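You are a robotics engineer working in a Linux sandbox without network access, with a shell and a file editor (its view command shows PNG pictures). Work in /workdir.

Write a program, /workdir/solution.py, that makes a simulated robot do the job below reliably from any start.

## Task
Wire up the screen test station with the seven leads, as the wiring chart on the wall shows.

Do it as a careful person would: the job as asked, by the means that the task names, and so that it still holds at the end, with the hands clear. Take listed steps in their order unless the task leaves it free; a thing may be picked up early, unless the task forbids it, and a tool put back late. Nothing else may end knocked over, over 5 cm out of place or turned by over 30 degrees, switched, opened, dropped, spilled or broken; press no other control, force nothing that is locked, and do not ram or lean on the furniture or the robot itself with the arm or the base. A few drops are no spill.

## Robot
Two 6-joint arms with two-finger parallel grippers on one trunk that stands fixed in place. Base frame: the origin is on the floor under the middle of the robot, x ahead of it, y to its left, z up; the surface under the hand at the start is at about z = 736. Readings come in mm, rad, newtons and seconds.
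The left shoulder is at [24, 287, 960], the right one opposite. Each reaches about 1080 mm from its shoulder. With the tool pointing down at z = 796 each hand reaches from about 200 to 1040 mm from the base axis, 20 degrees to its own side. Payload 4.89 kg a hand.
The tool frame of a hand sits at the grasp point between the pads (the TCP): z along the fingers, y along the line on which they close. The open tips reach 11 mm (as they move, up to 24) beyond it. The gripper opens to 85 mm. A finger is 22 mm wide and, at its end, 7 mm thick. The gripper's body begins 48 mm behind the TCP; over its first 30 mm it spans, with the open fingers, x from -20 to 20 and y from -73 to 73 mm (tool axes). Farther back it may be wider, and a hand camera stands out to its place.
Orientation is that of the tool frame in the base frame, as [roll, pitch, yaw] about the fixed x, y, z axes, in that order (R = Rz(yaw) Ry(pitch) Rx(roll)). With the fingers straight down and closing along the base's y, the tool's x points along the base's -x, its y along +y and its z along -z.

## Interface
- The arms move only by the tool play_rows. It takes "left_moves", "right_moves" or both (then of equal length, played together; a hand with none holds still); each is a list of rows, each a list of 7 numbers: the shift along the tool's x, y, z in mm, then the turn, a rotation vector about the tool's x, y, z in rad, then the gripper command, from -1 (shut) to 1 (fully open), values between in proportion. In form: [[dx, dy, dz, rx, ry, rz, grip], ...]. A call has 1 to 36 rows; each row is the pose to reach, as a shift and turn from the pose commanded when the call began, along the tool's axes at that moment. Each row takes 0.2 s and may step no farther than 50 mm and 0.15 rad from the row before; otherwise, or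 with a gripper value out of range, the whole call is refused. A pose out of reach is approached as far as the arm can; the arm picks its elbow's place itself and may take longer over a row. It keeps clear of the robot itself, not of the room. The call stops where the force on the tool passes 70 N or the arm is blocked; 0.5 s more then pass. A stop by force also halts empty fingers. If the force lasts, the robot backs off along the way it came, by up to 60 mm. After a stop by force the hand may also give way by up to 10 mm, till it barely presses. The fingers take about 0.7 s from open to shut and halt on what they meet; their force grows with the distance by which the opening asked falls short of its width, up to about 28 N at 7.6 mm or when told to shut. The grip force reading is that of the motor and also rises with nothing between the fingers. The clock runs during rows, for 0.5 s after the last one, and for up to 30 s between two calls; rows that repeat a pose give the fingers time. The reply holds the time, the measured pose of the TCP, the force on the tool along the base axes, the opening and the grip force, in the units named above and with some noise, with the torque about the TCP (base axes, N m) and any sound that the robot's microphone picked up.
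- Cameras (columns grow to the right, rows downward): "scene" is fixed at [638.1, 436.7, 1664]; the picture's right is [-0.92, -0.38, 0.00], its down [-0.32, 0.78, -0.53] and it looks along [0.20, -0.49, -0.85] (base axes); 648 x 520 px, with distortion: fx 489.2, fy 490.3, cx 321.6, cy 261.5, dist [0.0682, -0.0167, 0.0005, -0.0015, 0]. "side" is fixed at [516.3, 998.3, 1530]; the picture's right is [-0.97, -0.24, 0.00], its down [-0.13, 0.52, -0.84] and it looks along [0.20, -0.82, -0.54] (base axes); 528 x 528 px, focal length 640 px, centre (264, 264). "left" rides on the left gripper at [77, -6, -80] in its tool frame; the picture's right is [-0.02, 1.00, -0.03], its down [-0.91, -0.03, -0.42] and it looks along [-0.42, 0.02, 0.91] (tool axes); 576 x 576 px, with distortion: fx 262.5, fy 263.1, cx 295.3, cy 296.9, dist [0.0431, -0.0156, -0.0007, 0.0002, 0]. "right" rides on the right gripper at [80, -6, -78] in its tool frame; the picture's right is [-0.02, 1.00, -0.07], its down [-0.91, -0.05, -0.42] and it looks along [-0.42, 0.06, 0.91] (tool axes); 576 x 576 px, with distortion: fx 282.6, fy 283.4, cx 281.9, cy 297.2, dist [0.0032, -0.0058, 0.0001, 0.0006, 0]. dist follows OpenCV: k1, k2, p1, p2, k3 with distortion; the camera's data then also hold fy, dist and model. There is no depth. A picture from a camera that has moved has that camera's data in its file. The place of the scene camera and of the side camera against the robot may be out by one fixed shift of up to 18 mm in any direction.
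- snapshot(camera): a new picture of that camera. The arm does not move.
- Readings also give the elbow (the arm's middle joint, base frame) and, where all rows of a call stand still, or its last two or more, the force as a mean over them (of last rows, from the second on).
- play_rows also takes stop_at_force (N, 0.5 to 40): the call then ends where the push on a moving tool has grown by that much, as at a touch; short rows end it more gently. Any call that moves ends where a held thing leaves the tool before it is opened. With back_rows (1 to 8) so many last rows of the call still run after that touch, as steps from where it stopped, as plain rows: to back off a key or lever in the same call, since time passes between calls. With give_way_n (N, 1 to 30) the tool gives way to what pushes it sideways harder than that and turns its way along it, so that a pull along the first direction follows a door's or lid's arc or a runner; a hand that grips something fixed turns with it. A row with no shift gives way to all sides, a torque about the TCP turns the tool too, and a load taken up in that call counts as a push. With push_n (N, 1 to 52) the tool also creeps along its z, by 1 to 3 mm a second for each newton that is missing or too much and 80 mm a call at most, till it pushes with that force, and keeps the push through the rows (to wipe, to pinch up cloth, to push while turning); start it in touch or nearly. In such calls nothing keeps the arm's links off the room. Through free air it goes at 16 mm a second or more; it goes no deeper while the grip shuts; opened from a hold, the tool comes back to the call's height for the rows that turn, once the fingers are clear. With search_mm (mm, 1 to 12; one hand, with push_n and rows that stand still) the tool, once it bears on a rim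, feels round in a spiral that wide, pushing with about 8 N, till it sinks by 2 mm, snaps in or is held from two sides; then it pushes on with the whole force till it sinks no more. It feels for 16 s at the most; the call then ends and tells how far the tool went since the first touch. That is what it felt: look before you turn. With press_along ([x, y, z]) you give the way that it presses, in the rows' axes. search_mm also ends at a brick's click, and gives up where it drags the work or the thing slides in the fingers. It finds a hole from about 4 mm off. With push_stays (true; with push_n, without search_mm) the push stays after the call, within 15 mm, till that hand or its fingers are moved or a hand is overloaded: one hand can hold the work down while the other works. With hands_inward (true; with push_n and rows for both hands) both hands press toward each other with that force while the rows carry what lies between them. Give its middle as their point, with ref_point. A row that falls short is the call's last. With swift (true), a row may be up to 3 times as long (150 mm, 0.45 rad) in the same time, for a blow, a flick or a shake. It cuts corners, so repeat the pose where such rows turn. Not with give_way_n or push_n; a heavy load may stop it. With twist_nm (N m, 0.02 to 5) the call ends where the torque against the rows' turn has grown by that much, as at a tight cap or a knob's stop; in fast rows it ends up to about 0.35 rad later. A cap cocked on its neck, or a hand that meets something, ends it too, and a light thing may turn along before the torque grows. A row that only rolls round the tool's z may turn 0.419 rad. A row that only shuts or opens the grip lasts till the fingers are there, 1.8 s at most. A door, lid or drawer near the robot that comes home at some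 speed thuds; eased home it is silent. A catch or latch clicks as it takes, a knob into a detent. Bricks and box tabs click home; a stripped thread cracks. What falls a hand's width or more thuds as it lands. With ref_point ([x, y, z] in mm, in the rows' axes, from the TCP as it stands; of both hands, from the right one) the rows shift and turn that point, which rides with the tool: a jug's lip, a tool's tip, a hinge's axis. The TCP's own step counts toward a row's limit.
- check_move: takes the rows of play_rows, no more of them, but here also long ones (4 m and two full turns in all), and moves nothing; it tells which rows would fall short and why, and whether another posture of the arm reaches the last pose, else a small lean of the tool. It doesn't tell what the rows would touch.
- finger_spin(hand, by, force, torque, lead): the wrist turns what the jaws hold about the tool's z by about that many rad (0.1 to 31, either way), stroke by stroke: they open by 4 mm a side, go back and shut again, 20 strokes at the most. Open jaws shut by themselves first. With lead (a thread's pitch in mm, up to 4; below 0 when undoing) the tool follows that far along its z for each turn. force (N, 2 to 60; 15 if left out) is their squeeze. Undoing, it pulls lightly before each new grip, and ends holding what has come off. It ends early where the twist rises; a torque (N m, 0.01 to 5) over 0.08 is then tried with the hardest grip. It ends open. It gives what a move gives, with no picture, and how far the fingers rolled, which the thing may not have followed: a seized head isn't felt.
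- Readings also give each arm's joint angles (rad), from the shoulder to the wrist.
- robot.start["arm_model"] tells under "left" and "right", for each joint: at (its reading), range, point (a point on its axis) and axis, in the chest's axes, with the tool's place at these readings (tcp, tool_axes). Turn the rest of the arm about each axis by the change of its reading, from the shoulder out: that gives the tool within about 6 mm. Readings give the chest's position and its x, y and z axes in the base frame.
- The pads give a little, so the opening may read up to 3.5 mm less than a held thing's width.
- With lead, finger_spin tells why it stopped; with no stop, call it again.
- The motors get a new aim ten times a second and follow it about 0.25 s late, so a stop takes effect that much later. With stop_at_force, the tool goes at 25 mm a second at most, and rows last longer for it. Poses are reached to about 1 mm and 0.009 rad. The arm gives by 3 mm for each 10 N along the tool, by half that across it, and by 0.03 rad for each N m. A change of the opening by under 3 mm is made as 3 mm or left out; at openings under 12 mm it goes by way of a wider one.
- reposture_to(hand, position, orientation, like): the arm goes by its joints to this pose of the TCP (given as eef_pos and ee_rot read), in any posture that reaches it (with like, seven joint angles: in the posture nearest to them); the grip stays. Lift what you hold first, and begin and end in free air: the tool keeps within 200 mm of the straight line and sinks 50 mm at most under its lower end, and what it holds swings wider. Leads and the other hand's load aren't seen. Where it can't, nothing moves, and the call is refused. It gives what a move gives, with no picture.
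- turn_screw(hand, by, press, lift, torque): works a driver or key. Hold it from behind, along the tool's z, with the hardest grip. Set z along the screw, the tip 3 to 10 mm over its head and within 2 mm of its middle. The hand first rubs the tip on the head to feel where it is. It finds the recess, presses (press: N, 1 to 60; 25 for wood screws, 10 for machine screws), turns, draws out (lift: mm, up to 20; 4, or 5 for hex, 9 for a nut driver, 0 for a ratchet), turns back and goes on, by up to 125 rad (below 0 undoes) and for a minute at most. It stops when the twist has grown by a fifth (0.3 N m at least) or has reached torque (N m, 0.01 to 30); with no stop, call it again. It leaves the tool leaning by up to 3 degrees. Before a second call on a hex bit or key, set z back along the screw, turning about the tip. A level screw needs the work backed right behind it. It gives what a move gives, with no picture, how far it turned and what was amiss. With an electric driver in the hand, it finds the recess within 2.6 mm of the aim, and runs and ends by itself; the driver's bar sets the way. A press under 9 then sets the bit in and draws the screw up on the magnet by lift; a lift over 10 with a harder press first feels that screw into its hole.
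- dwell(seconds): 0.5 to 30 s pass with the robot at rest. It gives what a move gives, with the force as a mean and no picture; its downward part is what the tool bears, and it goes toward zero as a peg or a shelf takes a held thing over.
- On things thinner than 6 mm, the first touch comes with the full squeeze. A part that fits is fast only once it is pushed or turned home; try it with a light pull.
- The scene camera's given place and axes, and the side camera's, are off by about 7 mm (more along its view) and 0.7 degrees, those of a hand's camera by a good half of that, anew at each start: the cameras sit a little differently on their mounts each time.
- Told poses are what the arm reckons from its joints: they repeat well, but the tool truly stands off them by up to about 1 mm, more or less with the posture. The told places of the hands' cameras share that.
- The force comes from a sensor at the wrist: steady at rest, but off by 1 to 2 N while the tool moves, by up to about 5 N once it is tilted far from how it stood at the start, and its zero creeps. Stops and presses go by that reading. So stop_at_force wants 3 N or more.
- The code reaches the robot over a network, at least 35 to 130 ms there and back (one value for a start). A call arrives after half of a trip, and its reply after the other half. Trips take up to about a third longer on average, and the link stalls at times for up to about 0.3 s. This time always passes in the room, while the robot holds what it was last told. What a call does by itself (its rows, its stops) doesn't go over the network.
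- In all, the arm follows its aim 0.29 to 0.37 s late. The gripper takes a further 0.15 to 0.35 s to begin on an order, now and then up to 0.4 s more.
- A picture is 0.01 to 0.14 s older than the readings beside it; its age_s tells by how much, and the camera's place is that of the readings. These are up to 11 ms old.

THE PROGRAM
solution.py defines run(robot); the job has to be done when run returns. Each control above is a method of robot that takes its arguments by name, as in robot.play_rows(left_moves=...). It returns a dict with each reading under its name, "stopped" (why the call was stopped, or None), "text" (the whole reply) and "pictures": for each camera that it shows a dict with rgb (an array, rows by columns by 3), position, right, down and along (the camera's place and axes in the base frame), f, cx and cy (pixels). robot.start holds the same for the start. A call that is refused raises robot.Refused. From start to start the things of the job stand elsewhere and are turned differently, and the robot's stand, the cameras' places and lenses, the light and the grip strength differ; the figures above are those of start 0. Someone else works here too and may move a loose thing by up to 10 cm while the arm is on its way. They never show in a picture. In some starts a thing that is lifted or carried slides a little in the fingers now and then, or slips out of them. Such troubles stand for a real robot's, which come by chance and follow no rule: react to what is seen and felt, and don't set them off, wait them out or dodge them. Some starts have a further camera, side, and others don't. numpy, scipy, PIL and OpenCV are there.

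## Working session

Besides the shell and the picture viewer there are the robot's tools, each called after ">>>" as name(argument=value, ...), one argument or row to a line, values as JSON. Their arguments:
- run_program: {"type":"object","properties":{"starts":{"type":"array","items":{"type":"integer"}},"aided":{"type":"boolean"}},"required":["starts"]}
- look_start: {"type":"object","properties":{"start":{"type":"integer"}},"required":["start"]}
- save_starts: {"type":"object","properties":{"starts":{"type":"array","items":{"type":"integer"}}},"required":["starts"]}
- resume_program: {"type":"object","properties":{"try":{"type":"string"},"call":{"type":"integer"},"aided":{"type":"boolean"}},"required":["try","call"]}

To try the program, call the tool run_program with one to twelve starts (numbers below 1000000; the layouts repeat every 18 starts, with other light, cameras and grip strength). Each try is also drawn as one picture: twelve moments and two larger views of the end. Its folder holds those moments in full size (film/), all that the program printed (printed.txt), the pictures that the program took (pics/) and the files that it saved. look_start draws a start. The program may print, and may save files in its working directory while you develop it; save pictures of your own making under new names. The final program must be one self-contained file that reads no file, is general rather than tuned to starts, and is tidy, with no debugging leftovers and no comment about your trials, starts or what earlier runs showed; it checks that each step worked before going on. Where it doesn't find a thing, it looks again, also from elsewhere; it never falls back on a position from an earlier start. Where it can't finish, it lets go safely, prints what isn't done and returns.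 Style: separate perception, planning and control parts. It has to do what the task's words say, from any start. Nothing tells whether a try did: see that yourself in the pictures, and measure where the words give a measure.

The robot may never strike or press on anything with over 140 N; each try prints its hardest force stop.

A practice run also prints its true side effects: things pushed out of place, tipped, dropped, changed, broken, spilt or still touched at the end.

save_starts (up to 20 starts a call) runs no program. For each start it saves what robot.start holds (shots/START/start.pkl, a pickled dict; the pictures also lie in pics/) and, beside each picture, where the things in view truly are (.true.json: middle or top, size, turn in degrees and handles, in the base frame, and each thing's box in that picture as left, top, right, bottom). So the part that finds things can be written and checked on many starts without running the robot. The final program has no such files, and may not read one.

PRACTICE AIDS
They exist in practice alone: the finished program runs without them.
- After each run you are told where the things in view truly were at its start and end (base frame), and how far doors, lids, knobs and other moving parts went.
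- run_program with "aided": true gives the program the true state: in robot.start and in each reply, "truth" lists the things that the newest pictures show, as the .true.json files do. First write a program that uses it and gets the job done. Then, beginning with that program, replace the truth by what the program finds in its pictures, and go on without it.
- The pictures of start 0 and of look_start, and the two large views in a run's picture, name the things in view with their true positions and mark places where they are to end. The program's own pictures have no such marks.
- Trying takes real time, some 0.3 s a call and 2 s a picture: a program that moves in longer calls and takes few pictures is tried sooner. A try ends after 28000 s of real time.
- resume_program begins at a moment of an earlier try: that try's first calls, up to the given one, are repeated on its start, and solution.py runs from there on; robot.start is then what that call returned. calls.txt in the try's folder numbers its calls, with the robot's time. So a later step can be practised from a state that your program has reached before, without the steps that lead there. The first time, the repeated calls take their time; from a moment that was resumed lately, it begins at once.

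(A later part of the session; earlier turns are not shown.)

>>> run_program(
  starts=[16,17,21,22,23,24,25,26,27,28,29,30],
)

```text
start 16: the program ran to its end; ended at 1541 s after 1006 calls; force stops 0; side effects: none; picture: runs/017_start16/film.png
truly, at the start (base frame, mm): blue video lead middle [613.0, 225.0, 734.0]; blue plug middle [694.0, 325.0, 737.0], turned -62.0 degrees; blue plug middle [739.0, 258.0, 737.0], turned -61.0 degrees; red power lead middle [666.0, 99.0, 734.0]; red plug middle [763.0, 155.0, 738.0], turned -90.0 degrees; red plug middle [793.0, 104.0, 738.0], turned -110.0 degrees; yellow touch lead middle [590.0, 58.0, 735.0]; yellow plug middle [710.0, 134.0, 738.0], turned -41.0 degrees; yellow plug middle [700.0, -23.0, 737.0], turned -106.0 degrees; blue video lead middle [628.0, -46.0, 737.0]; blue plug middle [747.0, -7.0, 740.0], turned -46.0 degrees; blue plug middle [742.0, -106.0, 737.0], turned -108.0 degrees; red power lead middle [617.0, -180.0, 739.0]; red plug middle [743.0, -168.0, 738.0], turned -82.0 degrees; red plug middle [720.0, -125.0, 738.0], turned -72.0 degrees; green meter lead middle [624.0, -197.0, 734.0]
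truly, at the end (base frame, mm): blue video lead middle [685.0, 132.0, 754.0]; blue plug middle [805.0, 210.0, 771.0], turned -91.0 degrees; blue plug middle [800.0, 51.0, 771.0], turned -92.0 degrees; red power lead middle [696.0, 128.0, 750.0]; red plug middle [806.0, 251.0, 771.0], turned -90.0 degrees; red plug middle [798.0, 11.0, 771.0], turned -93.0 degrees; yellow touch lead middle [684.0, 149.0, 751.0]; yellow plug middle [803.0, 169.0, 771.0], turned -92.0 degrees; yellow plug middle [801.0, 91.0, 771.0], turned -92.0 degrees; blue video lead middle [682.0, -155.0, 750.0]; blue plug middle [796.0, -70.0, 771.0], turned -91.0 degrees; blue plug middle [789.0, -269.0, 771.0], turned -92.0 degrees; red power lead middle [705.0, -189.0, 758.0]; red plug middle [788.0, -310.0, 770.0], turned -93.0 degrees; red plug middle [797.0, -30.0, 771.0], turned -91.0 degrees; green meter lead middle [689.0, -247.0, 751.0]
[1006] ! steps 22
[1006] All seven leads are plugged in as the chart shows.
real 2154 cpu 130

start 17: the program ran to its end; ended at 1810 s after 1176 calls; force stops 0; side effects: none; picture: runs/017_start17/film.png
truly, at the start (base frame, mm): blue video lead middle [637.0, 295.0, 738.0]; blue plug middle [741.0, 344.0, 741.0], turned -90.0 degrees; blue plug middle [771.0, 275.0, 741.0], turned -102.0 degrees; red power lead middle [615.0, 124.0, 739.0]; red plug middle [721.0, 195.0, 742.0], turned -66.0 degrees; red plug middle [739.0, 111.0, 742.0], turned -95.0 degrees; yellow touch lead middle [593.0, 51.0, 741.0]; yellow plug middle [669.0, 31.0, 741.0], turned -140.0 degrees; yellow plug middle [730.0, 58.0, 741.0], turned -109.0 degrees; blue video lead middle [597.0, -45.0, 738.0]; blue plug middle [716.0, -63.0, 741.0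], turned -112.0 degrees; blue plug middle [713.0, -88.0, 741.0], turned -90.0 degrees; red power lead middle [575.0, -113.0, 738.0]; red plug middle [699.0, -131.0, 742.0], turned -109.0 degrees; red plug middle [684.0, -175.0, 742.0], turned -109.0 degrees; green meter lead middle [484.0, -90.0, 740.0]
truly, at the end (base frame, mm): blue video lead middle [709.0, 169.0, 755.0]; blue plug middle [826.0, 226.0, 774.0], turned -95.0 degrees; blue plug middle [811.0, 67.0, 775.0], turned -95.0 degrees; red power lead middle [720.0, 166.0, 756.0]; red plug middle [830.0, 267.0, 775.0], turned -94.0 degrees; red plug middle [807.0, 28.0, 775.0], turned -98.0 degrees; yellow touch lead middle [706.0, 158.0, 756.0]; yellow plug middle [814.0, 107.0, 776.0], turned -95.0 degrees; yellow plug middle [822.0, 186.0, 774.0], turned -95.0 degrees; blue video lead middle [689.0, -118.0, 755.0]; blue plug middle [800.0, -52.0, 774.0], turned -95.0 degrees; blue plug middle [781.0, -251.0, 775.0], turned -97.0 degrees; red power lead middle [692.0, -142.0, 755.0]; red plug middle [803.0, -13.0, 775.0], turned -94.0 degrees; red plug middle [778.0, -292.0, 775.0], turned -97.0 degrees; green meter lead middle [679.0, -221.0, 759.0]
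[1176] ! steps 28
[1176] All seven leads are plugged in as the chart shows.
real 2611 cpu 176

start 21: the program ran to its end; ended at 67 s after 51 calls; force stops 0; side effects: none; picture: runs/017_start21/film.png
truly, at the start (base frame, mm): blue video lead middle [692.0, 251.0, 738.0]; blue plug middle [756.0, 341.0, 738.0], turned -33.0 degrees; blue plug middle [825.0, 292.0, 738.0], turned -75.0 degrees; red power lead middle [638.0, 227.0, 735.0]; red plug middle [758.0, 192.0, 739.0], turned -117.0 degrees; red plug middle [737.0, 151.0, 739.0], turned -117.0 degrees; yellow touch lead middle [715.0, 115.0, 735.0]; yellow plug middle [832.0, 133.0, 738.0], turned -98.0 degrees; yellow plug middle [841.0, 75.0, 738.0], turned -101.0 degrees; blue video lead middle [711.0, 37.0, 735.0]; blue plug middle [841.0, 14.0, 738.0], turned -124.0 degrees; blue plug middle [811.0, -19.0, 738.0], turned -102.0 degrees; red power lead middle [669.0, -95.0, 736.0]; red plug middle [793.0, -77.0, 739.0], turned -93.0 degrees; red plug middle [791.0, -122.0, 739.0], turned -95.0 degrees; green meter lead middle [682.0, -137.0, 736.0]
truly, at the end (base frame, mm): blue video lead middle [692.0, 251.0, 738.0]; blue plug middle [756.0, 341.0, 738.0], turned -33.0 degrees; blue plug middle [825.0, 292.0, 738.0], turned -75.0 degrees; red power lead middle [638.0, 227.0, 735.0]; red plug middle [758.0, 192.0, 739.0], turned -117.0 degrees; red plug middle [737.0, 151.0, 739.0], turned -117.0 degrees; yellow touch lead middle [715.0, 115.0, 735.0]; yellow plug middle [832.0, 133.0, 738.0], turned -98.0 degrees; yellow plug middle [841.0, 75.0, 738.0], turned -101.0 degrees; blue video lead middle [711.0, 37.0, 735.0]; blue plug middle [841.0, 14.0, 738.0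], turned -124.0 degrees; blue plug middle [811.0, -19.0, 738.0], turned -102.0 degrees; red power lead middle [669.0, -95.0, 736.0]; red plug middle [793.0, -77.0, 739.0], turned -93.0 degrees; red plug middle [791.0, -122.0, 739.0], turned -95.0 degrees; green meter lead middle [682.0, -137.0, 736.0]
[51] Not done: the station's sockets were not found, so no lead is plugged in.
real 80 cpu 9

start 22: the program ran to its end; ended at 2502 s after 1607 calls; force stops 0; side effects: none; picture: runs/017_start22/film.png
truly, at the start (base frame, mm): blue video lead middle [609.0, 255.0, 743.0]; blue plug middle [691.0, 275.0, 744.0], turned -138.0 degrees; blue plug middle [748.0, 249.0, 744.0], turned -87.0 degrees; red power lead middle [628.0, 218.0, 741.0]; red plug middle [743.0, 154.0, 745.0], turned -127.0 degrees; red plug middle [717.0, 151.0, 745.0], turned -115.0 degrees; yellow touch lead middle [557.0, 34.0, 743.0]; yellow plug middle [676.0, 62.0, 744.0], turned -84.0 degrees; yellow plug middle [674.0, 56.0, 753.0], turned -69.0 degrees; blue video lead middle [611.0, -5.0, 743.0]; blue plug middle [730.0, -41.0, 744.0], turned -113.0 degrees; blue plug middle [709.0, -81.0, 744.0], turned -116.0 degrees; red power lead middle [606.0, -219.0, 741.0]; red plug middle [677.0, -140.0, 745.0], turned -16.0 degrees; red plug middle [741.0, -194.0, 745.0], turned -64.0 degrees; green meter lead middle [520.0, -245.0, 741.0]
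truly, at the end (base frame, mm): blue video lead middle [651.0, 146.0, 754.0]; blue plug middle [761.0, 228.0, 776.0], turned -86.0 degrees; blue plug middle [770.0, 67.0, 777.0], turned -88.0 degrees; red power lead middle [671.0, 109.0, 763.0]; red plug middle [758.0, 267.0, 777.0], turned -84.0 degrees; red plug middle [772.0, 27.0, 777.0], turned -84.0 degrees; yellow touch lead middle [663.0, 96.0, 759.0]; yellow plug middle [763.0, 188.0, 777.0], turned -86.0 degrees; yellow plug middle [768.0, 105.0, 777.0], turned -86.0 degrees; blue video lead middle [670.0, -159.0, 756.0]; blue plug middle [776.0, -50.0, 777.0], turned -87.0 degrees; blue plug middle [786.0, -252.0, 777.0], turned -85.0 degrees; red power lead middle [683.0, -153.0, 759.0]; red plug middle [774.0, -11.0, 777.0], turned -87.0 degrees; red plug middle [789.0, -290.0, 777.0], turned -89.0 degrees; green meter lead middle [679.0, -253.0, 758.0]
[1607] ! steps 33
[1607] All seven leads are plugged in as the chart shows.
real 3526 cpu 244

start 23: the program ran to its end; ended at 1689 s after 1096 calls; force stops 0; side effects: none; picture: runs/017_start23/film.png
truly, at the start (base frame, mm): blue video lead middle [618.0, 298.0, 743.0]; blue plug middle [750.0, 273.0, 745.0], turned -125.0 degrees; blue plug middle [713.0, 263.0, 745.0], turned -85.0 degrees; red power lead middle [660.0, 165.0, 743.0]; red plug middle [756.0, 247.0, 746.0], turned -74.0 degrees; red plug middle [783.0, 188.0, 746.0], turned -57.0 degrees; yellow touch lead middle [641.0, 66.0, 743.0]; yellow plug middle [762.0, 94.0, 745.0], turned -88.0 degrees; yellow plug middle [764.0, 48.0, 745.0], turned -88.0 degrees; blue video lead middle [661.0, 105.0, 746.0]; blue plug middle [729.0, 15.0, 746.0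], turned -173.0 degrees; blue plug middle [707.0, -11.0, 746.0], turned -170.0 degrees; red power lead middle [545.0, -20.0, 743.0]; red plug middle [663.0, -52.0, 746.0], turned -93.0 degrees; red plug middle [632.0, -104.0, 746.0], turned -139.0 degrees; green meter lead middle [582.0, -181.0, 743.0]
truly, at the end (base frame, mm): blue video lead middle [702.0, 214.0, 765.0]; blue plug middle [801.0, 259.0, 779.0], turned -92.0 degrees; blue plug middle [794.0, 97.0, 778.0], turned -93.0 degrees; red power lead middle [718.0, 226.0, 765.0]; red plug middle [802.0, 300.0, 778.0], turned -96.0 degrees; red plug middle [793.0, 59.0, 778.0], turned -96.0 degrees; yellow touch lead middle [678.0, 171.0, 759.0]; yellow plug middle [799.0, 220.0, 778.0], turned -92.0 degrees; yellow plug middle [796.0, 135.0, 778.0], turned -92.0 degrees; blue video lead middle [676.0, -109.0, 762.0]; blue plug middle [790.0, -19.0, 778.0], turned -92.0 degrees; blue plug middle [782.0, -220.0, 778.0], turned -93.0 degrees; red power lead middle [686.0, -121.0, 762.0]; red plug middle [791.0, 19.0, 778.0], turned -89.0 degrees; red plug middle [780.0, -259.0, 778.0], turned -94.0 degrees; green meter lead middle [677.0, -209.0, 757.0]
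[1096] ! steps 26
[1096] All seven leads are plugged in as the chart shows.
real 2503 cpu 171

start 24: the program ran to its end; ended at 1626 s after 1051 calls; force stops 0; side effects: none; picture: runs/017_start24/film.png
truly, at the start (base frame, mm): blue video lead middle [572.0, 199.0, 747.0]; blue plug middle [718.0, 221.0, 749.0], turned -86.0 degrees; blue plug middle [662.0, 149.0, 749.0], turned -86.0 degrees; red power lead middle [655.0, 149.0, 746.0]; red plug middle [777.0, 170.0, 749.0], turned -91.0 degrees; red plug middle [777.0, 124.0, 749.0], turned -91.0 degrees; yellow touch lead middle [569.0, -6.0, 746.0]; yellow plug middle [663.0, 58.0, 748.0], turned -75.0 degrees; yellow plug middle [707.0, -6.0, 748.0], turned -86.0 degrees; blue video lead middle [644.0, -105.0, 746.0]; blue plug middle [749.0, -34.0, 749.0], turned -70.0 degrees; blue plug middle [774.0, -145.0, 749.0], turned -111.0 degrees; red power lead middle [582.0, -147.0, 747.0]; red plug middle [675.0, -84.0, 749.0], turned -84.0 degrees; red plug middle [727.0, -177.0, 749.0], turned -90.0 degrees; green meter lead middle [636.0, -233.0, 746.0]
truly, at the end (base frame, mm): blue video lead middle [695.0, 149.0, 761.0]; blue plug middle [813.0, 230.0, 782.0], turned -91.0 degrees; blue plug middle [809.0, 69.0, 782.0], turned -92.0 degrees; red power lead middle [705.0, 153.0, 763.0]; red plug middle [814.0, 270.0, 781.0], turned -91.0 degrees; red plug middle [808.0, 30.0, 782.0], turned -92.0 degrees; yellow touch lead middle [691.0, 157.0, 764.0]; yellow plug middle [812.0, 191.0, 781.0], turned -91.0 degrees; yellow plug middle [810.0, 107.0, 782.0], turned -91.0 degrees; blue video lead middle [695.0, -134.0, 760.0]; blue plug middle [806.0, -48.0, 781.0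], turned -92.0 degrees; blue plug middle [800.0, -250.0, 781.0], turned -90.0 degrees; red power lead middle [706.0, -143.0, 764.0]; red plug middle [807.0, -10.0, 781.0], turned -91.0 degrees; red plug middle [799.0, -288.0, 781.0], turned -95.0 degrees; green meter lead middle [699.0, -228.0, 761.0]
[1051] ! steps 24
[1051] All seven leads are plugged in as the chart shows.
real 2417 cpu 149

start 25: the program ran to its end; ended at 1365 s after 885 calls; force stops 0; side effects: none; picture: runs/017_start25/film.png
truly, at the start (base frame, mm): blue video lead middle [617.0, 291.0, 745.0]; blue plug middle [716.0, 247.0, 747.0], turned -95.0 degrees; blue plug middle [745.0, 309.0, 747.0], turned -103.0 degrees; red power lead middle [651.0, 107.0, 745.0]; red plug middle [757.0, 175.0, 748.0], turned -63.0 degrees; red plug middle [778.0, 112.0, 748.0], turned -84.0 degrees; yellow touch lead middle [607.0, 46.0, 747.0]; yellow plug middle [732.0, 82.0, 747.0], turned -84.0 degrees; yellow plug middle [724.0, 38.0, 747.0], turned -80.0 degrees; blue video lead middle [587.0, -20.0, 745.0]; blue plug middle [705.0, -16.0, 747.0], turned -97.0 degrees; blue plug middle [711.0, -62.0, 747.0], turned -104.0 degrees; red power lead middle [632.0, -173.0, 744.0]; red plug middle [746.0, -124.0, 748.0], turned -60.0 degrees; red plug middle [751.0, -167.0, 748.0], turned -94.0 degrees; green meter lead middle [638.0, -241.0, 744.0]
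truly, at the end (base frame, mm): blue video lead middle [714.0, 166.0, 762.0]; blue plug middle [812.0, 90.0, 781.0], turned -92.0 degrees; blue plug middle [815.0, 250.0, 781.0], turned -90.0 degrees; red power lead middle [717.0, 161.0, 762.0]; red plug middle [816.0, 291.0, 781.0], turned -90.0 degrees; red plug middle [811.0, 50.0, 781.0], turned -92.0 degrees; yellow touch lead middle [722.0, 110.0, 762.0]; yellow plug middle [814.0, 209.0, 781.0], turned -91.0 degrees; yellow plug middle [813.0, 130.0, 781.0], turned -90.0 degrees; blue video lead middle [730.0, -75.0, 763.0]; blue plug middle [809.0, -29.0, 781.0], turned -93.0 degrees; blue plug middle [805.0, -230.0, 781.0], turned -92.0 degrees; red power lead middle [709.0, -127.0, 760.0]; red plug middle [810.0, 10.0, 781.0], turned -90.0 degrees; red plug middle [804.0, -271.0, 781.0], turned -93.0 degrees; green meter lead middle [716.0, -215.0, 762.0]
[885] ! steps 18
[885] All seven leads are plugged in as the chart shows.
real 2087 cpu 122

start 26: the program ran to its end; ended at 2355 s after 1532 calls; force stops 0; side effects: none; picture: runs/017_start26/film.png
truly, at the start (base frame, mm): blue video lead middle [675.0, 291.0, 746.0]; blue plug middle [792.0, 365.0, 748.0], turned -43.0 degrees; blue plug middle [746.0, 353.0, 748.0], turned -37.0 degrees; red power lead middle [615.0, 230.0, 746.0]; red plug middle [734.0, 205.0, 749.0], turned -112.0 degrees; red plug middle [729.0, 181.0, 749.0], turned -105.0 degrees; yellow touch lead middle [610.0, 152.0, 745.0]; yellow plug middle [739.0, 117.0, 748.0], turned -100.0 degrees; yellow plug middle [699.0, 85.0, 748.0], turned -110.0 degrees; blue video lead middle [640.0, 10.0, 746.0]; blue plug middle [761.0, 32.0, 748.0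], turned -89.0 degrees; blue plug middle [764.0, -14.0, 748.0], turned -86.0 degrees; red power lead middle [566.0, -30.0, 745.0]; red plug middle [689.0, -10.0, 749.0], turned -93.0 degrees; red plug middle [688.0, -59.0, 749.0], turned -92.0 degrees; green meter lead middle [502.0, -178.0, 745.0]
truly, at the end (base frame, mm): blue video lead middle [717.0, 198.0, 760.0]; blue plug middle [811.0, 116.0, 781.0], turned -90.0 degrees; blue plug middle [811.0, 278.0, 781.0], turned -92.0 degrees; red power lead middle [716.0, 194.0, 761.0]; red plug middle [812.0, 317.0, 781.0], turned -89.0 degrees; red plug middle [811.0, 78.0, 781.0], turned -93.0 degrees; yellow touch lead middle [695.0, 199.0, 761.0]; yellow plug middle [810.0, 237.0, 781.0], turned -89.0 degrees; yellow plug middle [811.0, 155.0, 781.0], turned -89.0 degrees; blue video lead middle [700.0, -98.0, 760.0]; blue plug middle [811.0, -2.0, 781.0], turned -89.0 degrees; blue plug middle [810.0, -202.0, 781.0], turned -90.0 degrees; red power lead middle [712.0, -103.0, 766.0]; red plug middle [811.0, 37.0, 781.0], turned -90.0 degrees; red plug middle [811.0, -242.0, 781.0], turned -92.0 degrees; green meter lead middle [704.0, -196.0, 761.0]
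[1532] ! steps 33
[1532] All seven leads are plugged in as the chart shows.
real 3319 cpu 239

start 27: the program ran to its end; ended at 1270 s after 863 calls; force stops 0; side effects: none; picture: runs/017_start27/film.png
truly, at the start (base frame, mm): blue video lead middle [567.0, 195.0, 747.0]; blue plug middle [678.0, 252.0, 749.0], turned -79.0 degrees; blue plug middle [690.0, 207.0, 750.0], turned -72.0 degrees; red power lead middle [583.0, 173.0, 748.0]; red plug middle [707.0, 162.0, 750.0], turned -106.0 degrees; red plug middle [694.0, 118.0, 750.0], turned -107.0 degrees; yellow touch lead middle [645.0, 92.0, 746.0]; yellow plug middle [765.0, 51.0, 749.0], turned -127.0 degrees; yellow plug middle [737.0, 15.0, 749.0], turned -127.0 degrees; blue video lead middle [635.0, -60.0, 746.0]; blue plug middle [759.0, -60.0, 749.0], turned -101.0 degrees; blue plug middle [751.0, -105.0, 749.0], turned -101.0 degrees; red power lead middle [540.0, -143.0, 746.0]; red plug middle [658.0, -103.0, 750.0], turned -82.0 degrees; red plug middle [665.0, -149.0, 750.0], turned -82.0 degrees; green meter lead middle [632.0, -195.0, 746.0]
truly, at the end (base frame, mm): blue video lead middle [700.0, 134.0, 762.0]; blue plug middle [823.0, 208.0, 782.0], turned -95.0 degrees; blue plug middle [808.0, 48.0, 782.0], turned -96.0 degrees; red power lead middle [710.0, 138.0, 765.0]; red plug middle [827.0, 249.0, 782.0], turned -95.0 degrees; red plug middle [805.0, 9.0, 782.0], turned -96.0 degrees; yellow touch lead middle [699.0, 135.0, 761.0]; yellow plug middle [820.0, 169.0, 782.0], turned -96.0 degrees; yellow plug middle [812.0, 87.0, 782.0], turned -95.0 degrees; blue video lead middle [679.0, -160.0, 760.0]; blue plug middle [798.0, -69.0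, 782.0], turned -95.0 degrees; blue plug middle [779.0, -269.0, 781.0], turned -95.0 degrees; red power lead middle [690.0, -163.0, 765.0]; red plug middle [801.0, -31.0, 782.0], turned -94.0 degrees; red plug middle [775.0, -308.0, 782.0], turned -98.0 degrees; green meter lead middle [700.0, -227.0, 764.0]
[863] ! steps 17
[863] All seven leads are plugged in as the chart shows.
real 1975 cpu 119

start 28: the program ran to its end; ended at 1753 s after 1111 calls; force stops 0; side effects: none; picture: runs/017_start28/film.png
truly, at the start (base frame, mm): blue video lead middle [618.0, 418.0, 758.0]; blue plug middle [737.0, 439.0, 755.0], turned -121.0 degrees; blue plug middle [700.0, 333.0, 755.0], turned -130.0 degrees; red power lead middle [548.0, 239.0, 753.0]; red plug middle [649.0, 229.0, 755.0], turned -103.0 degrees; red plug middle [672.0, 274.0, 755.0], turned -89.0 degrees; yellow touch lead middle [571.0, 117.0, 752.0]; yellow plug middle [673.0, 148.0, 754.0], turned -81.0 degrees; yellow plug middle [702.0, 141.0, 754.0], turned -71.0 degrees; blue video lead middle [575.0, 32.0, 752.0]; blue plug middle [714.0, 54.0, 755.0], turned -85.0 degrees; blue plug middle [664.0, 33.0, 755.0], turned -55.0 degrees; red power lead middle [614.0, -84.0, 754.0]; red plug middle [741.0, -44.0, 755.0], turned -74.0 degrees; red plug middle [723.0, -85.0, 755.0], turned -85.0 degrees; green meter lead middle [610.0, -149.0, 753.0]
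truly, at the end (base frame, mm): blue video lead middle [674.0, 228.0, 775.0]; blue plug middle [764.0, 320.0, 787.0], turned -87.0 degrees; blue plug middle [773.0, 158.0, 787.0], turned -87.0 degrees; red power lead middle [680.0, 237.0, 779.0]; red plug middle [776.0, 120.0, 787.0], turned -87.0 degrees; red plug middle [761.0, 360.0, 788.0], turned -86.0 degrees; yellow touch lead middle [649.0, 240.0, 770.0]; yellow plug middle [766.0, 281.0, 787.0], turned -86.0 degrees; yellow plug middle [771.0, 197.0, 787.0], turned -87.0 degrees; blue video lead middle [677.0, -51.0, 767.0]; blue plug middle [780.0, 42.0, 787.0], turned -86.0 degrees; blue plug middle [792.0, -158.0, 787.0], turned -87.0 degrees; red power lead middle [696.0, -83.0, 768.0]; red plug middle [778.0, 80.0, 787.0], turned -85.0 degrees; red plug middle [794.0, -199.0, 787.0], turned -87.0 degrees; green meter lead middle [705.0, -144.0, 791.0]
[1111] ! steps 26
[1111] All seven leads are plugged in as the chart shows.
real 2519 cpu 189

start 29: the program ran to its end; ended at 1319 s after 842 calls; force stops 0; side effects: none; picture: runs/017_start29/film.png
truly, at the start (base frame, mm): blue video lead middle [632.0, 283.0, 741.0]; blue plug middle [731.0, 365.0, 741.0], turned -81.0 degrees; blue plug middle [746.0, 303.0, 741.0], turned -38.0 degrees; red power lead middle [681.0, 220.0, 740.0]; red plug middle [779.0, 136.0, 741.0], turned -142.0 degrees; red plug middle [745.0, 123.0, 741.0], turned -127.0 degrees; yellow touch lead middle [587.0, 104.0, 738.0]; yellow plug middle [721.0, 98.0, 740.0], turned -97.0 degrees; yellow plug middle [671.0, 26.0, 740.0], turned -147.0 degrees; blue video lead middle [606.0, -85.0, 740.0]; blue plug middle [725.0, -3.0, 741.0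], turned -67.0 degrees; blue plug middle [685.0, -59.0, 742.0], turned -28.0 degrees; red power lead middle [649.0, -134.0, 738.0]; red plug middle [747.0, -161.0, 742.0], turned -111.0 degrees; red plug middle [781.0, -134.0, 741.0], turned -104.0 degrees; green meter lead middle [568.0, -289.0, 742.0]
truly, at the end (base frame, mm): blue video lead middle [714.0, 175.0, 762.0]; blue plug middle [826.0, 241.0, 773.0], turned -91.0 degrees; blue plug middle [820.0, 79.0, 773.0], turned -93.0 degrees; red power lead middle [741.0, 149.0, 759.0]; red plug middle [827.0, 281.0, 773.0], turned -91.0 degrees; red plug middle [818.0, 41.0, 773.0], turned -93.0 degrees; yellow touch lead middle [711.0, 128.0, 753.0]; yellow plug middle [824.0, 202.0, 773.0], turned -91.0 degrees; yellow plug middle [821.0, 117.0, 773.0], turned -92.0 degrees; blue video lead middle [700.0, -136.0, 757.0]; blue plug middle [816.0, -37.0, 773.0], turned -92.0 degrees; blue plug middle [808.0, -238.0, 773.0], turned -93.0 degrees; red power lead middle [738.0, -137.0, 760.0]; red plug middle [807.0, -277.0, 773.0], turned -93.0 degrees; red plug middle [817.0, 1.0, 773.0], turned -91.0 degrees; green meter lead middle [707.0, -217.0, 753.0]
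[842] ! steps 16
[842] All seven leads are plugged in as the chart shows.
real 1845 cpu 110

start 30: the program ran to its end; ended at 1879 s after 1156 calls; force stops 0; side effects: none; picture: runs/017_start30/film.png
truly, at the start (base frame, mm): blue video lead middle [664.0, 298.0, 747.0]; blue plug middle [793.0, 287.0, 749.0], turned -102.0 degrees; blue plug middle [766.0, 269.0, 749.0], turned -125.0 degrees; red power lead middle [575.0, 132.0, 747.0]; red plug middle [701.0, 165.0, 749.0], turned -92.0 degrees; red plug middle [684.0, 141.0, 750.0], turned -65.0 degrees; yellow touch lead middle [624.0, 86.0, 746.0]; yellow plug middle [744.0, 118.0, 748.0], turned -85.0 degrees; yellow plug middle [748.0, 72.0, 748.0], turned -85.0 degrees; blue video lead middle [543.0, 15.0, 746.0]; blue plug middle [660.0, 19.0, 749.0], turned -126.0 degrees; blue plug middle [660.0, -16.0, 749.0], turned -78.0 degrees; red power lead middle [574.0, -158.0, 746.0]; red plug middle [689.0, -119.0, 749.0], turned -108.0 degrees; red plug middle [694.0, -179.0, 749.0], turned -67.0 degrees; green meter lead middle [612.0, -251.0, 748.0]
truly, at the end (base frame, mm): blue video lead middle [684.0, 173.0, 762.0]; blue plug middle [805.0, 251.0, 781.0], turned -93.0 degrees; blue plug middle [794.0, 88.0, 780.0], turned -94.0 degrees; red power lead middle [694.0, 174.0, 766.0]; red plug middle [808.0, 291.0, 781.0], turned -94.0 degrees; red plug middle [792.0, 50.0, 781.0], turned -94.0 degrees; yellow touch lead middle [684.0, 172.0, 757.0]; yellow plug middle [802.0, 212.0, 780.0], turned -91.0 degrees; yellow plug middle [796.0, 126.0, 781.0], turned -94.0 degrees; blue video lead middle [674.0, -105.0, 760.0]; blue plug middle [786.0, -26.0, 780.0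], turned -94.0 degrees; blue plug middle [772.0, -227.0, 780.0], turned -94.0 degrees; red power lead middle [683.0, -119.0, 766.0]; red plug middle [789.0, 12.0, 781.0], turned -95.0 degrees; red plug middle [770.0, -266.0, 781.0], turned -95.0 degrees; green meter lead middle [667.0, -210.0, 761.0]
[1156] ! steps 27
[1156] All seven leads are plugged in as the chart shows.
real 2814 cpu 162
```

```bash
cd /workdir && ls && ls runs | tail -20 && cat runs/017_start21/debug.txt | head -60
```

```text
pics
runs
shots
solution.py
src
start0
w
011_start11
012_start9
013_start10
014_start4
015_start11
015_start14
015_start15
016_start11
017_start16
017_start17
017_start21
017_start22
017_start23
017_start24
017_start25
017_start26
017_start27
017_start28
017_start29
017_start30
[10 10s] pattern generator 0.79 Panel(name='pattern generator', middle=array([884.,  40., 766.]), yaw=4.0, scale=1.0)
[10 10s] driver A 0.87 Panel(name='driver A', middle=array([868., 280., 766.]), yaw=4.0, scale=1.0)
[31 36s] calib 84 rms 0.43 0.18 [ 3.5  3.  -4.2 -0.   0.2 -0.6] 1.015 [(array([865.2, 283.7, 772.2]), 4.8), (array([883.5,  44.5, 772.1]), 4.39)]
[31 36s] sightings [28, 52]
[38 47s] pattern generator 0.67 Panel(name='pattern generator', middle=array([884.,  48., 766.]), yaw=4.0, scale=1.0)
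[38 47s] driver B 0.96 Panel(name='driver B', middle=array([ 904., -192.,  766.]), yaw=4.0, scale=1.0)
[38 47s] light meter 0.0 None
[44 54s] pattern generator 0.82 Panel(name='pattern generator', middle=array([884.,  48., 766.]), yaw=6.0, scale=1.0)
[44 54s] driver B 0.96 Panel(name='driver B', middle=array([ 904., -192.,  766.]), yaw=6.0, scale=1.0)
[44 54s] light meter 0.0 None
[50 62s] pattern generator 0.81 Panel(name='pattern generator', middle=array([884.,  48., 769.]), yaw=4.0, scale=1.0)
[50 62s] driver B 0.94 Panel(name='driver B', middle=array([ 900., -192.,  769.]), yaw=4.0, scale=1.0)
[50 62s] light meter 0.0 None
[51 67s] Not done: the station's sockets were not found, so no lead is plugged in.
```

```bash
cd /workdir && wc -l src/* && cat src/00_head.py src/10_geometry.py src/20_panels.py
```

```text
   28 src/00_head.py
  143 src/10_geometry.py
  162 src/20_panels.py
  239 src/30_leads.py
  216 src/35_station.py
  299 src/40_planning.py
  235 src/50_control.py
  295 src/60_job.py
 1617 total
"""Wire up the screen test station: seven leads, fourteen plugs, each pushed in till it clicks.

Parts: geometry, perception (panels, leads), planning, control, and the job itself.
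Lengths are in mm, angles in degrees unless named otherwise, points in the base frame.
"""
import functools
import itertools
from dataclasses import dataclass, field, replace

import cv2
import numpy as np
from scipy import ndimage, optimize
from scipy.spatial.transform import Rotation

HANDS = ("left", "right")
UP = np.array([0.0, 0.0, 1.0])

# Hue and saturation of each lead colour once the table is balanced to white.
COLOURS = {"red": (2, 0.68), "yellow": (46, 0.76), "green": (134, 0.56), "blue": (222, 0.67)}

# The wiring chart: each device's sockets from left to right. Equal entries share a lead.
CHART = {
    "driver A": (("red", "A"), ("blue", "A"), ("yellow", "A")),
    "pattern generator": (("yellow", "A"), ("blue", "A"), ("red", "A"), ("red", "B"),
                          ("blue", "B"), ("yellow", "B"), ("green", "meter")),
    "driver B": (("yellow", "B"), ("blue", "B"), ("red", "B")),
    "light meter": (("green", "meter"),),
}


# --------------------------------------------------------------------------------------
# Geometry
# --------------------------------------------------------------------------------------

def frame(yaw=0.0, pitch=0.0, roll=0.0):
    """Axes whose x heads along yaw and rises by pitch, rolled about that x."""
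    return Rotation.from_euler("ZYX", [yaw, -pitch, roll], degrees=True).as_matrix()


def tool_frame(yaw=0.0, pitch=0.0, roll=0.0):
    """Tool axes with the fingers down, leaning forward by pitch, and the camera behind."""
    return frame(yaw, pitch, roll) @ np.diag([-1.0, 1.0, -1.0])


def wrap(angle):
    return (angle + 180.0) % 360.0 - 180.0


def ramp(value, low, high):
    return np.clip((value - low) / (high - low), 0.0, 1.0)


def beyond(value, margin):
    """The part of a value that lies outside plus or minus margin."""
    return value - np.clip(value, -margin, margin)


def lattice(origin, row_axis, rows, column_axis, columns):
    """A plane of points, rows by columns."""
    return (np.asarray(origin, float) + np.multiply.outer(rows, row_axis)[:, None]
            + np.multiply.outer(columns, column_axis)[None])


def span(half, cell=1.0):
    """Evenly spaced offsets from -half to half."""
    return np.arange(-round(half / cell), round(half / cell) + 1) * cell


def hull_distance(corners, points):
    """How far 2D points lie outside the convex hull of the corners; negative inside."""
    hull = corners[cv2.convexHull(corners.astype(np.float32), returnPoints=False).ravel()]
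    edges = np.roll(hull, -1, axis=0) - hull
    normals = edges[:, ::-1] * [1, -1] / np.maximum(np.linalg.norm(edges, axis=1, keepdims=True), 1e-9)
    return (points @ normals.T - np.sum(normals * hull, axis=1)).max(axis=-1)


def fingertip_reach(opening):
    """How far the fingertips stand beyond the TCP."""
    return 24.3 - 13.3 * (opening / 85.0) ** 2.6


def side_of(hand):
    return 1.0 if hand == "left" else -1.0


def from_shoulder(hand, position, axes):
    """Where the wrist stands from the arm's first axis, for a pose of the tool."""
    return position - 242.0 * axes[:, 2] - [60.0, 420.0 * side_of(hand), 960.0]


def overreach(hand, position, axes):
    """How far poses of the tool lie beyond the arm's easy reach; negative within it."""
    x, y, z = np.moveaxis(from_shoulder(hand, position, axes), -1, 0)
    out = np.sqrt(np.maximum(x * x + y * y - 134.0 ** 2, 0.0))
    return np.hypot(out + 100.0 * axes[2, 2], z - 100.0 * axes[0, 2]) - 790.0


def gripper_parts(position, axes, opening):
    """Corner points of convex shapes that cover the pads, the fingers' links and the body."""
    end, gap = fingertip_reach(opening), opening / 2
    pad = [(11.3, gap, end), (11.3, gap + 8, end), (11.3, gap, end - 38), (14, gap + 22, end - 38)]
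    links = [(14, gap + 3, end - 34), (16, gap + 45, end - 34), (20, gap + 1, end - 45),
             (20, 5, -75), (20, 80, -75), (20, 80, -45)]
    body = [(20, -1, -52), (20, 40, -52), (38, -1, -100), (38, 40, -100)]
    return [position + np.array([(edge * x, side * y, z) for x, y, z in part for edge in (-1, 1)]) @ axes.T
            for part in (pad, links, body) for side in (-1, 1)]


class View:
    """A hand camera's picture, balanced to a white table, with its lens and pose.

    mount is the camera's correction (shift, then rotation vector, in its own axes). All
    views of one camera share that array, so calibrating it corrects them all. gripper lists
    the corner points of the convex parts that hide some of the picture.
    """

    def __init__(self, picture, mount, gripper=()):
        self.mount = mount
        self.told_position = np.array(picture["position"], float)
        self.told_axes = np.column_stack([picture[key] for key in ("right", "down", "along")])
        self.focal = np.array([picture["f"], picture.get("fy", picture["f"])], float)
        self.centre = np.array([picture["cx"], picture["cy"]], float) - 0.5
        self.distortion = np.array(picture.get("dist", np.zeros(5)), float)
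        rgb = np.asarray(picture["rgb"], np.float32)
        some = rgb[::4, ::4].reshape(-1, 3)
        high, low = some.max(axis=1), some.min(axis=1)
        grey = (high >= np.percentile(high, 55)) & (high - low < 0.3 * high)
        self.rgb = rgb / np.maximum(np.median(some[grey] if grey.any() else some, axis=0), 1.0)
        self.hue, saturation, self.value = cv2.split(cv2.cvtColor(self.rgb, cv2.COLOR_RGB2HSV))
        self.chroma = saturation * self.value
        purity = self.chroma / (self.value + 0.02)
        self.masks = {colour: self.has_hue(colour) * ramp(purity / pure, 0.25, 0.8)
                      for colour, (_, pure) in COLOURS.items()}
        self.coloured = np.minimum(sum(self.masks.values()), 1.0)
        self.clear = np.ones_like(self.value)
        for corners in gripper:
            self.blank(self.clear, corners)
        self.busy = np.maximum(self.coloured, ramp(self.value, 0.55, 0.4))

    @property
    def position(self):
        return self.told_position + self.told_axes @ self.mount[:3]

    @property
    def axes(self):
        return self.told_axes @ cv2.Rodrigues(np.radians(self.mount[3:]))[0]

    def has_hue(self, colour):
        width = 22.0 if colour in ("red", "yellow") else 38.0
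        return ramp(np.abs(wrap(self.hue - COLOURS[colour][0])), width + 4, width - 4)

    def project(self, points):
        """Pixels (column, row) of points; far outside the picture for those not in front."""
        local = (np.asarray(points, float) - self.position) @ self.axes
        depth = np.maximum(local[..., 2], 1e-3)
        x, y = np.clip(local[..., 0] / depth, -3, 3), np.clip(local[..., 1] / depth, -3, 3)
        k1, k2, p1, p2, k3 = self.distortion
        r = np.minimum(x * x + y * y, 2.6)
        scale = 1 + r * (k1 + r * (k2 + r * k3))
        bent = np.stack([x * scale + 2 * p1 * x * y + p2 * (r + 2 * x * x),
                         y * scale + 2 * p2 * x * y + p1 * (r + 2 * y * y)], axis=-1)
        return bent * self.focal + self.centre

    def blank(self, image, corners):
        """Zero the image where the convex solid with these corners appears."""
        cv2.fillConvexPoly(image, cv2.convexHull(np.rint(self.project(corners)).astype(np.int32)), 0.0)

    def sample(self, image, points):
        """The image's values at a plane of points; zero outside the picture."""
        pixels = self.project(points).astype(np.float32)
        return cv2.remap(np.asarray(image, np.float32), pixels, None, cv2.INTER_LINEAR)


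# --------------------------------------------------------------------------------------
# Perception: the devices' front panels
# --------------------------------------------------------------------------------------

SOCKET_PITCH = 40.0
LABEL_SIZE = (35.2, 11.0)
LABEL_RISE = 18.0


@dataclass(eq=False)
class Panel:
    """A device's front: the middle of its row of sockets, the heading into it, its scale."""
    name: str
    middle: np.ndarray
    yaw: float
    scale: float = 1.0

    def point(self, index, left=0.0, up=0.0):
        """A place on the panel, given from a socket."""
        across = ((len(CHART[self.name]) - 1) / 2 - index) * SOCKET_PITCH + left
        return self.middle + self.scale * (across * frame(self.yaw)[:, 1] + up * UP)


def label_volume(views, xs, ys, zs):
    """For each colour, the log of how much each place looks like a label on a dark panel."""
    total = np.zeros((len(zs), len(xs), len(ys), len(COLOURS) + 1), np.float32)
    below = int(round(LABEL_SIZE[1] / (zs[1] - zs[0])))
    for view in views:
        tinted = ramp(view.chroma, 0.09, 0.2)
        layers = [view.has_hue(colour) * tinted for colour in COLOURS]
        image = np.dstack(layers + [np.ones_like(tinted), ramp(view.value, 0.7, 0.5) * (1 - tinted)])
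        seen = np.array([view.sample(image, lattice(z * UP, [1, 0, 0], xs, [0, 1, 0], ys)) for z in zs])
        seen[below:, ..., :-2] *= seen[:-below, ..., -1:]
        total[below:] += seen[below:, ..., :-1]
    mean = total[..., :-1] / np.maximum(total[..., -1:], 2.0)
    mean = ndimage.uniform_filter(mean ** 2, (3, 1, int(LABEL_SIZE[0] / (ys[1] - ys[0])) | 1, 1))
    return dict(zip(COLOURS, np.moveaxis(np.log(mean + 0.01), -1, 0)))


def find_panels(views, names):
    """Rough panels by name, from the chart's label colours; None if one is not seen."""
    step = 4.0
    xs, ys, zs = np.arange(660, 1040, step), np.arange(-620, 560, step), np.arange(745, 860, 3.0)
    volume = label_volume(views, xs, ys, zs)

    def best(name, yaws, allowed):
        found = (0.0, None)
        for yaw in yaws:
            blank = Panel(name, np.zeros(3), yaw)
            score = allowed * np.exp(np.mean([
                np.roll(volume[colour], -np.rint(blank.point(index)[:2] / step).astype(int), (1, 2))
                for index, (colour, _) in enumerate(CHART[name])], axis=0))
            k, i, j = np.unravel_index(score.argmax(), score.shape)
            if score.max() > max(found[0], 0.08):
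                found = (score.max(), Panel(name, np.array([xs[i], ys[j], zs[k] - LABEL_RISE]), yaw))
        print(name, round(float(found[0]), 2), found[1])  #D
        return found[1]

    def beside(panel, index, side):
        offset = (lattice(np.zeros(3), [1, 0, 0], xs, [0, 1, 0], ys) - panel.point(index)) @ frame(panel.yaw)
        level = np.abs(zs - LABEL_RISE - panel.middle[2])[:, None, None] < 1
        return level & (np.abs(offset[..., 0]) < 30) & (np.abs(side * offset[..., 1] - 130) < 80)

    panels = {"pattern generator": best("pattern generator", np.arange(-16, 17, 2.0), True)}
    for name, neighbour, side in (("driver A", "pattern generator", 1),
                                  ("driver B", "pattern generator", -1), ("light meter", "driver B", -1)):
        known = panels.get(neighbour)
        if name in names and known is not None:
            end = 0 if side > 0 else len(CHART[neighbour]) - 1
            panels[name] = best(name, [known.yaw], beside(known, end, side))
    return {name: panels[name] for name in names} if all(panels.get(name) for name in names) else None


SOCKET_RIMS = {"red": (7.0, 7.0), "yellow": (13.6, 6.2), "green": (5.0, 5.0), "blue": (15.6, 6.2)}


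def panel_patch(view, image, panel, index, up, half_size, cell):
    """The image as seen squarely on a panel, around a place above a socket."""
    lefts, ups = (span(half, cell) for half in half_size)
    return view.sample(image, lattice(panel.point(index, 0, up), UP * panel.scale, ups,
                                      frame(panel.yaw)[:, 1] * panel.scale, lefts))


def mark_template(colour, mark, cell):
    """What a socket's label or its bright rim looks like."""
    width, height = LABEL_SIZE if mark == "label" else SOCKET_RIMS[colour]
    left, up = np.meshgrid(span(width / 2 + 2.6, cell), span(height / 2 + 2.6, cell))
    if width == height:
        outside = np.hypot(left, up) - width / 2
    else:
        outside = np.maximum(np.abs(left) - width / 2, np.abs(up) - height / 2)
    shape = ramp(outside, 0.8, -0.8) if mark == "label" else np.exp(-0.5 * (outside / 0.6) ** 2)
    return shape.astype(np.float32)


def locate_mark(view, panel, index, mark, reach):
    """The pixel of a label's or socket's middle, sought within reach of its place, or None."""
    colour = CHART[panel.name][index][0]
    cell, up, least = (0.5, LABEL_RISE, 0.6) if mark == "label" else (0.2, 0.0, 0.45)
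    template = mark_template(colour, mark, cell)
    half_size = np.array(template.shape[::-1]) // 2 * cell + reach
    image = view.value
    if mark == "label":
        image = view.has_hue(colour) * ramp(view.chroma, 0.06, 0.2)
    patch = panel_patch(view, image, panel, index, up, half_size, cell)
    patch[::2, ::2] += 0.01     # a faint grain, so that a blank area matches nothing
    scores = cv2.matchTemplate(patch, template, cv2.TM_CCOEFF_NORMED)
    row, column = np.unravel_index(scores.argmax(), scores.shape)
    if scores.max() < least or not (0 < row < len(scores) - 1 and 0 < column < scores.shape[1] - 1):
        return None

    def peak(line, at):
        before, top, after = line[at - 1:at + 2]
        return (at - (len(line) - 1) / 2 + (before - after) / min(2 * (before - 2 * top + after), -1e-9)) * cell

    left, up = peak(scores[row], column), up + peak(scores[:, column], row)
    ends = view.project([panel.point(index, left + side * (half_size[0] - reach), up) for side in (-1, 1)])
    if ends.min() < 0 or ends.max() > len(view.value) - 1:
        return None
    return view.project(panel.point(index, left, up))


def calibrate(views, panels):
    """Refine the panels and the camera's mount together; returns how often each showed a socket."""
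    panels = list(panels.values())
    mount = views[0].mount

    def adopt(values):
        mount[:] = values[:6]
        for panel, own in zip(panels, values[7:].reshape(-1, 4)):
            panel.middle, panel.yaw, panel.scale = own[:3].copy(), own[3], values[6]

    def errors(values, sightings):
        adopt(values)
        heights, yaws = values[9::4], values[10::4]
        parts = [0.3 * mount / [4, 4, 6, 0.5, 0.5, 0.5], 0.2 * np.diff(heights), 0.3 * np.diff(yaws)]
        for view, marks in sightings:
            points = [panel.point(index, 0, up) for panel, index, up, _ in marks]
            parts.append((view.project(points) - [pixel for *_, pixel in marks]).ravel())
        return np.concatenate(parts)

    for mark, reach in (("label", 20.0), ("label", 8.0), ("socket", 3.0), ("socket", 1.6)):
        sightings = []
        for view in views:
            marks = []
            for panel in panels:
                for index in range(len(CHART[panel.name])):
                    sight = panel.point(index) - view.position
                    squareness = sight @ frame(panel.yaw)[:, 0] / (sight @ sight)
                    if squareness * view.focal[0] > (0.35 if mark == "label" else 0.5):
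                        pixel = locate_mark(view, panel, index, mark, reach)
                        if pixel is not None:
                            marks.append((panel, index, LABEL_RISE * (mark == "label"), pixel))
            sightings += [(view, marks)] if marks else []
        values = np.concatenate([mount, [panels[0].scale], *([*panel.middle, panel.yaw] for panel in panels)])
        fit = optimize.least_squares(errors, values, args=(sightings,), loss="soft_l1", x_scale="jac",
                                     f_scale=1.0 if mark == "label" else 0.3, max_nfev=40)
        adopt(fit.x)
    print("calib", len(fit.fun) // 2, "rms", np.sqrt(np.mean(fit.fun ** 2)).round(2), np.median(np.abs(fit.fun)).round(2), mount, round(panels[0].scale, 3), [(p.middle, round(p.yaw, 2)) for p in panels])  #D
    return [sum(seen is panel for _, marks in sightings for seen, *_ in marks) for panel in panels]
```

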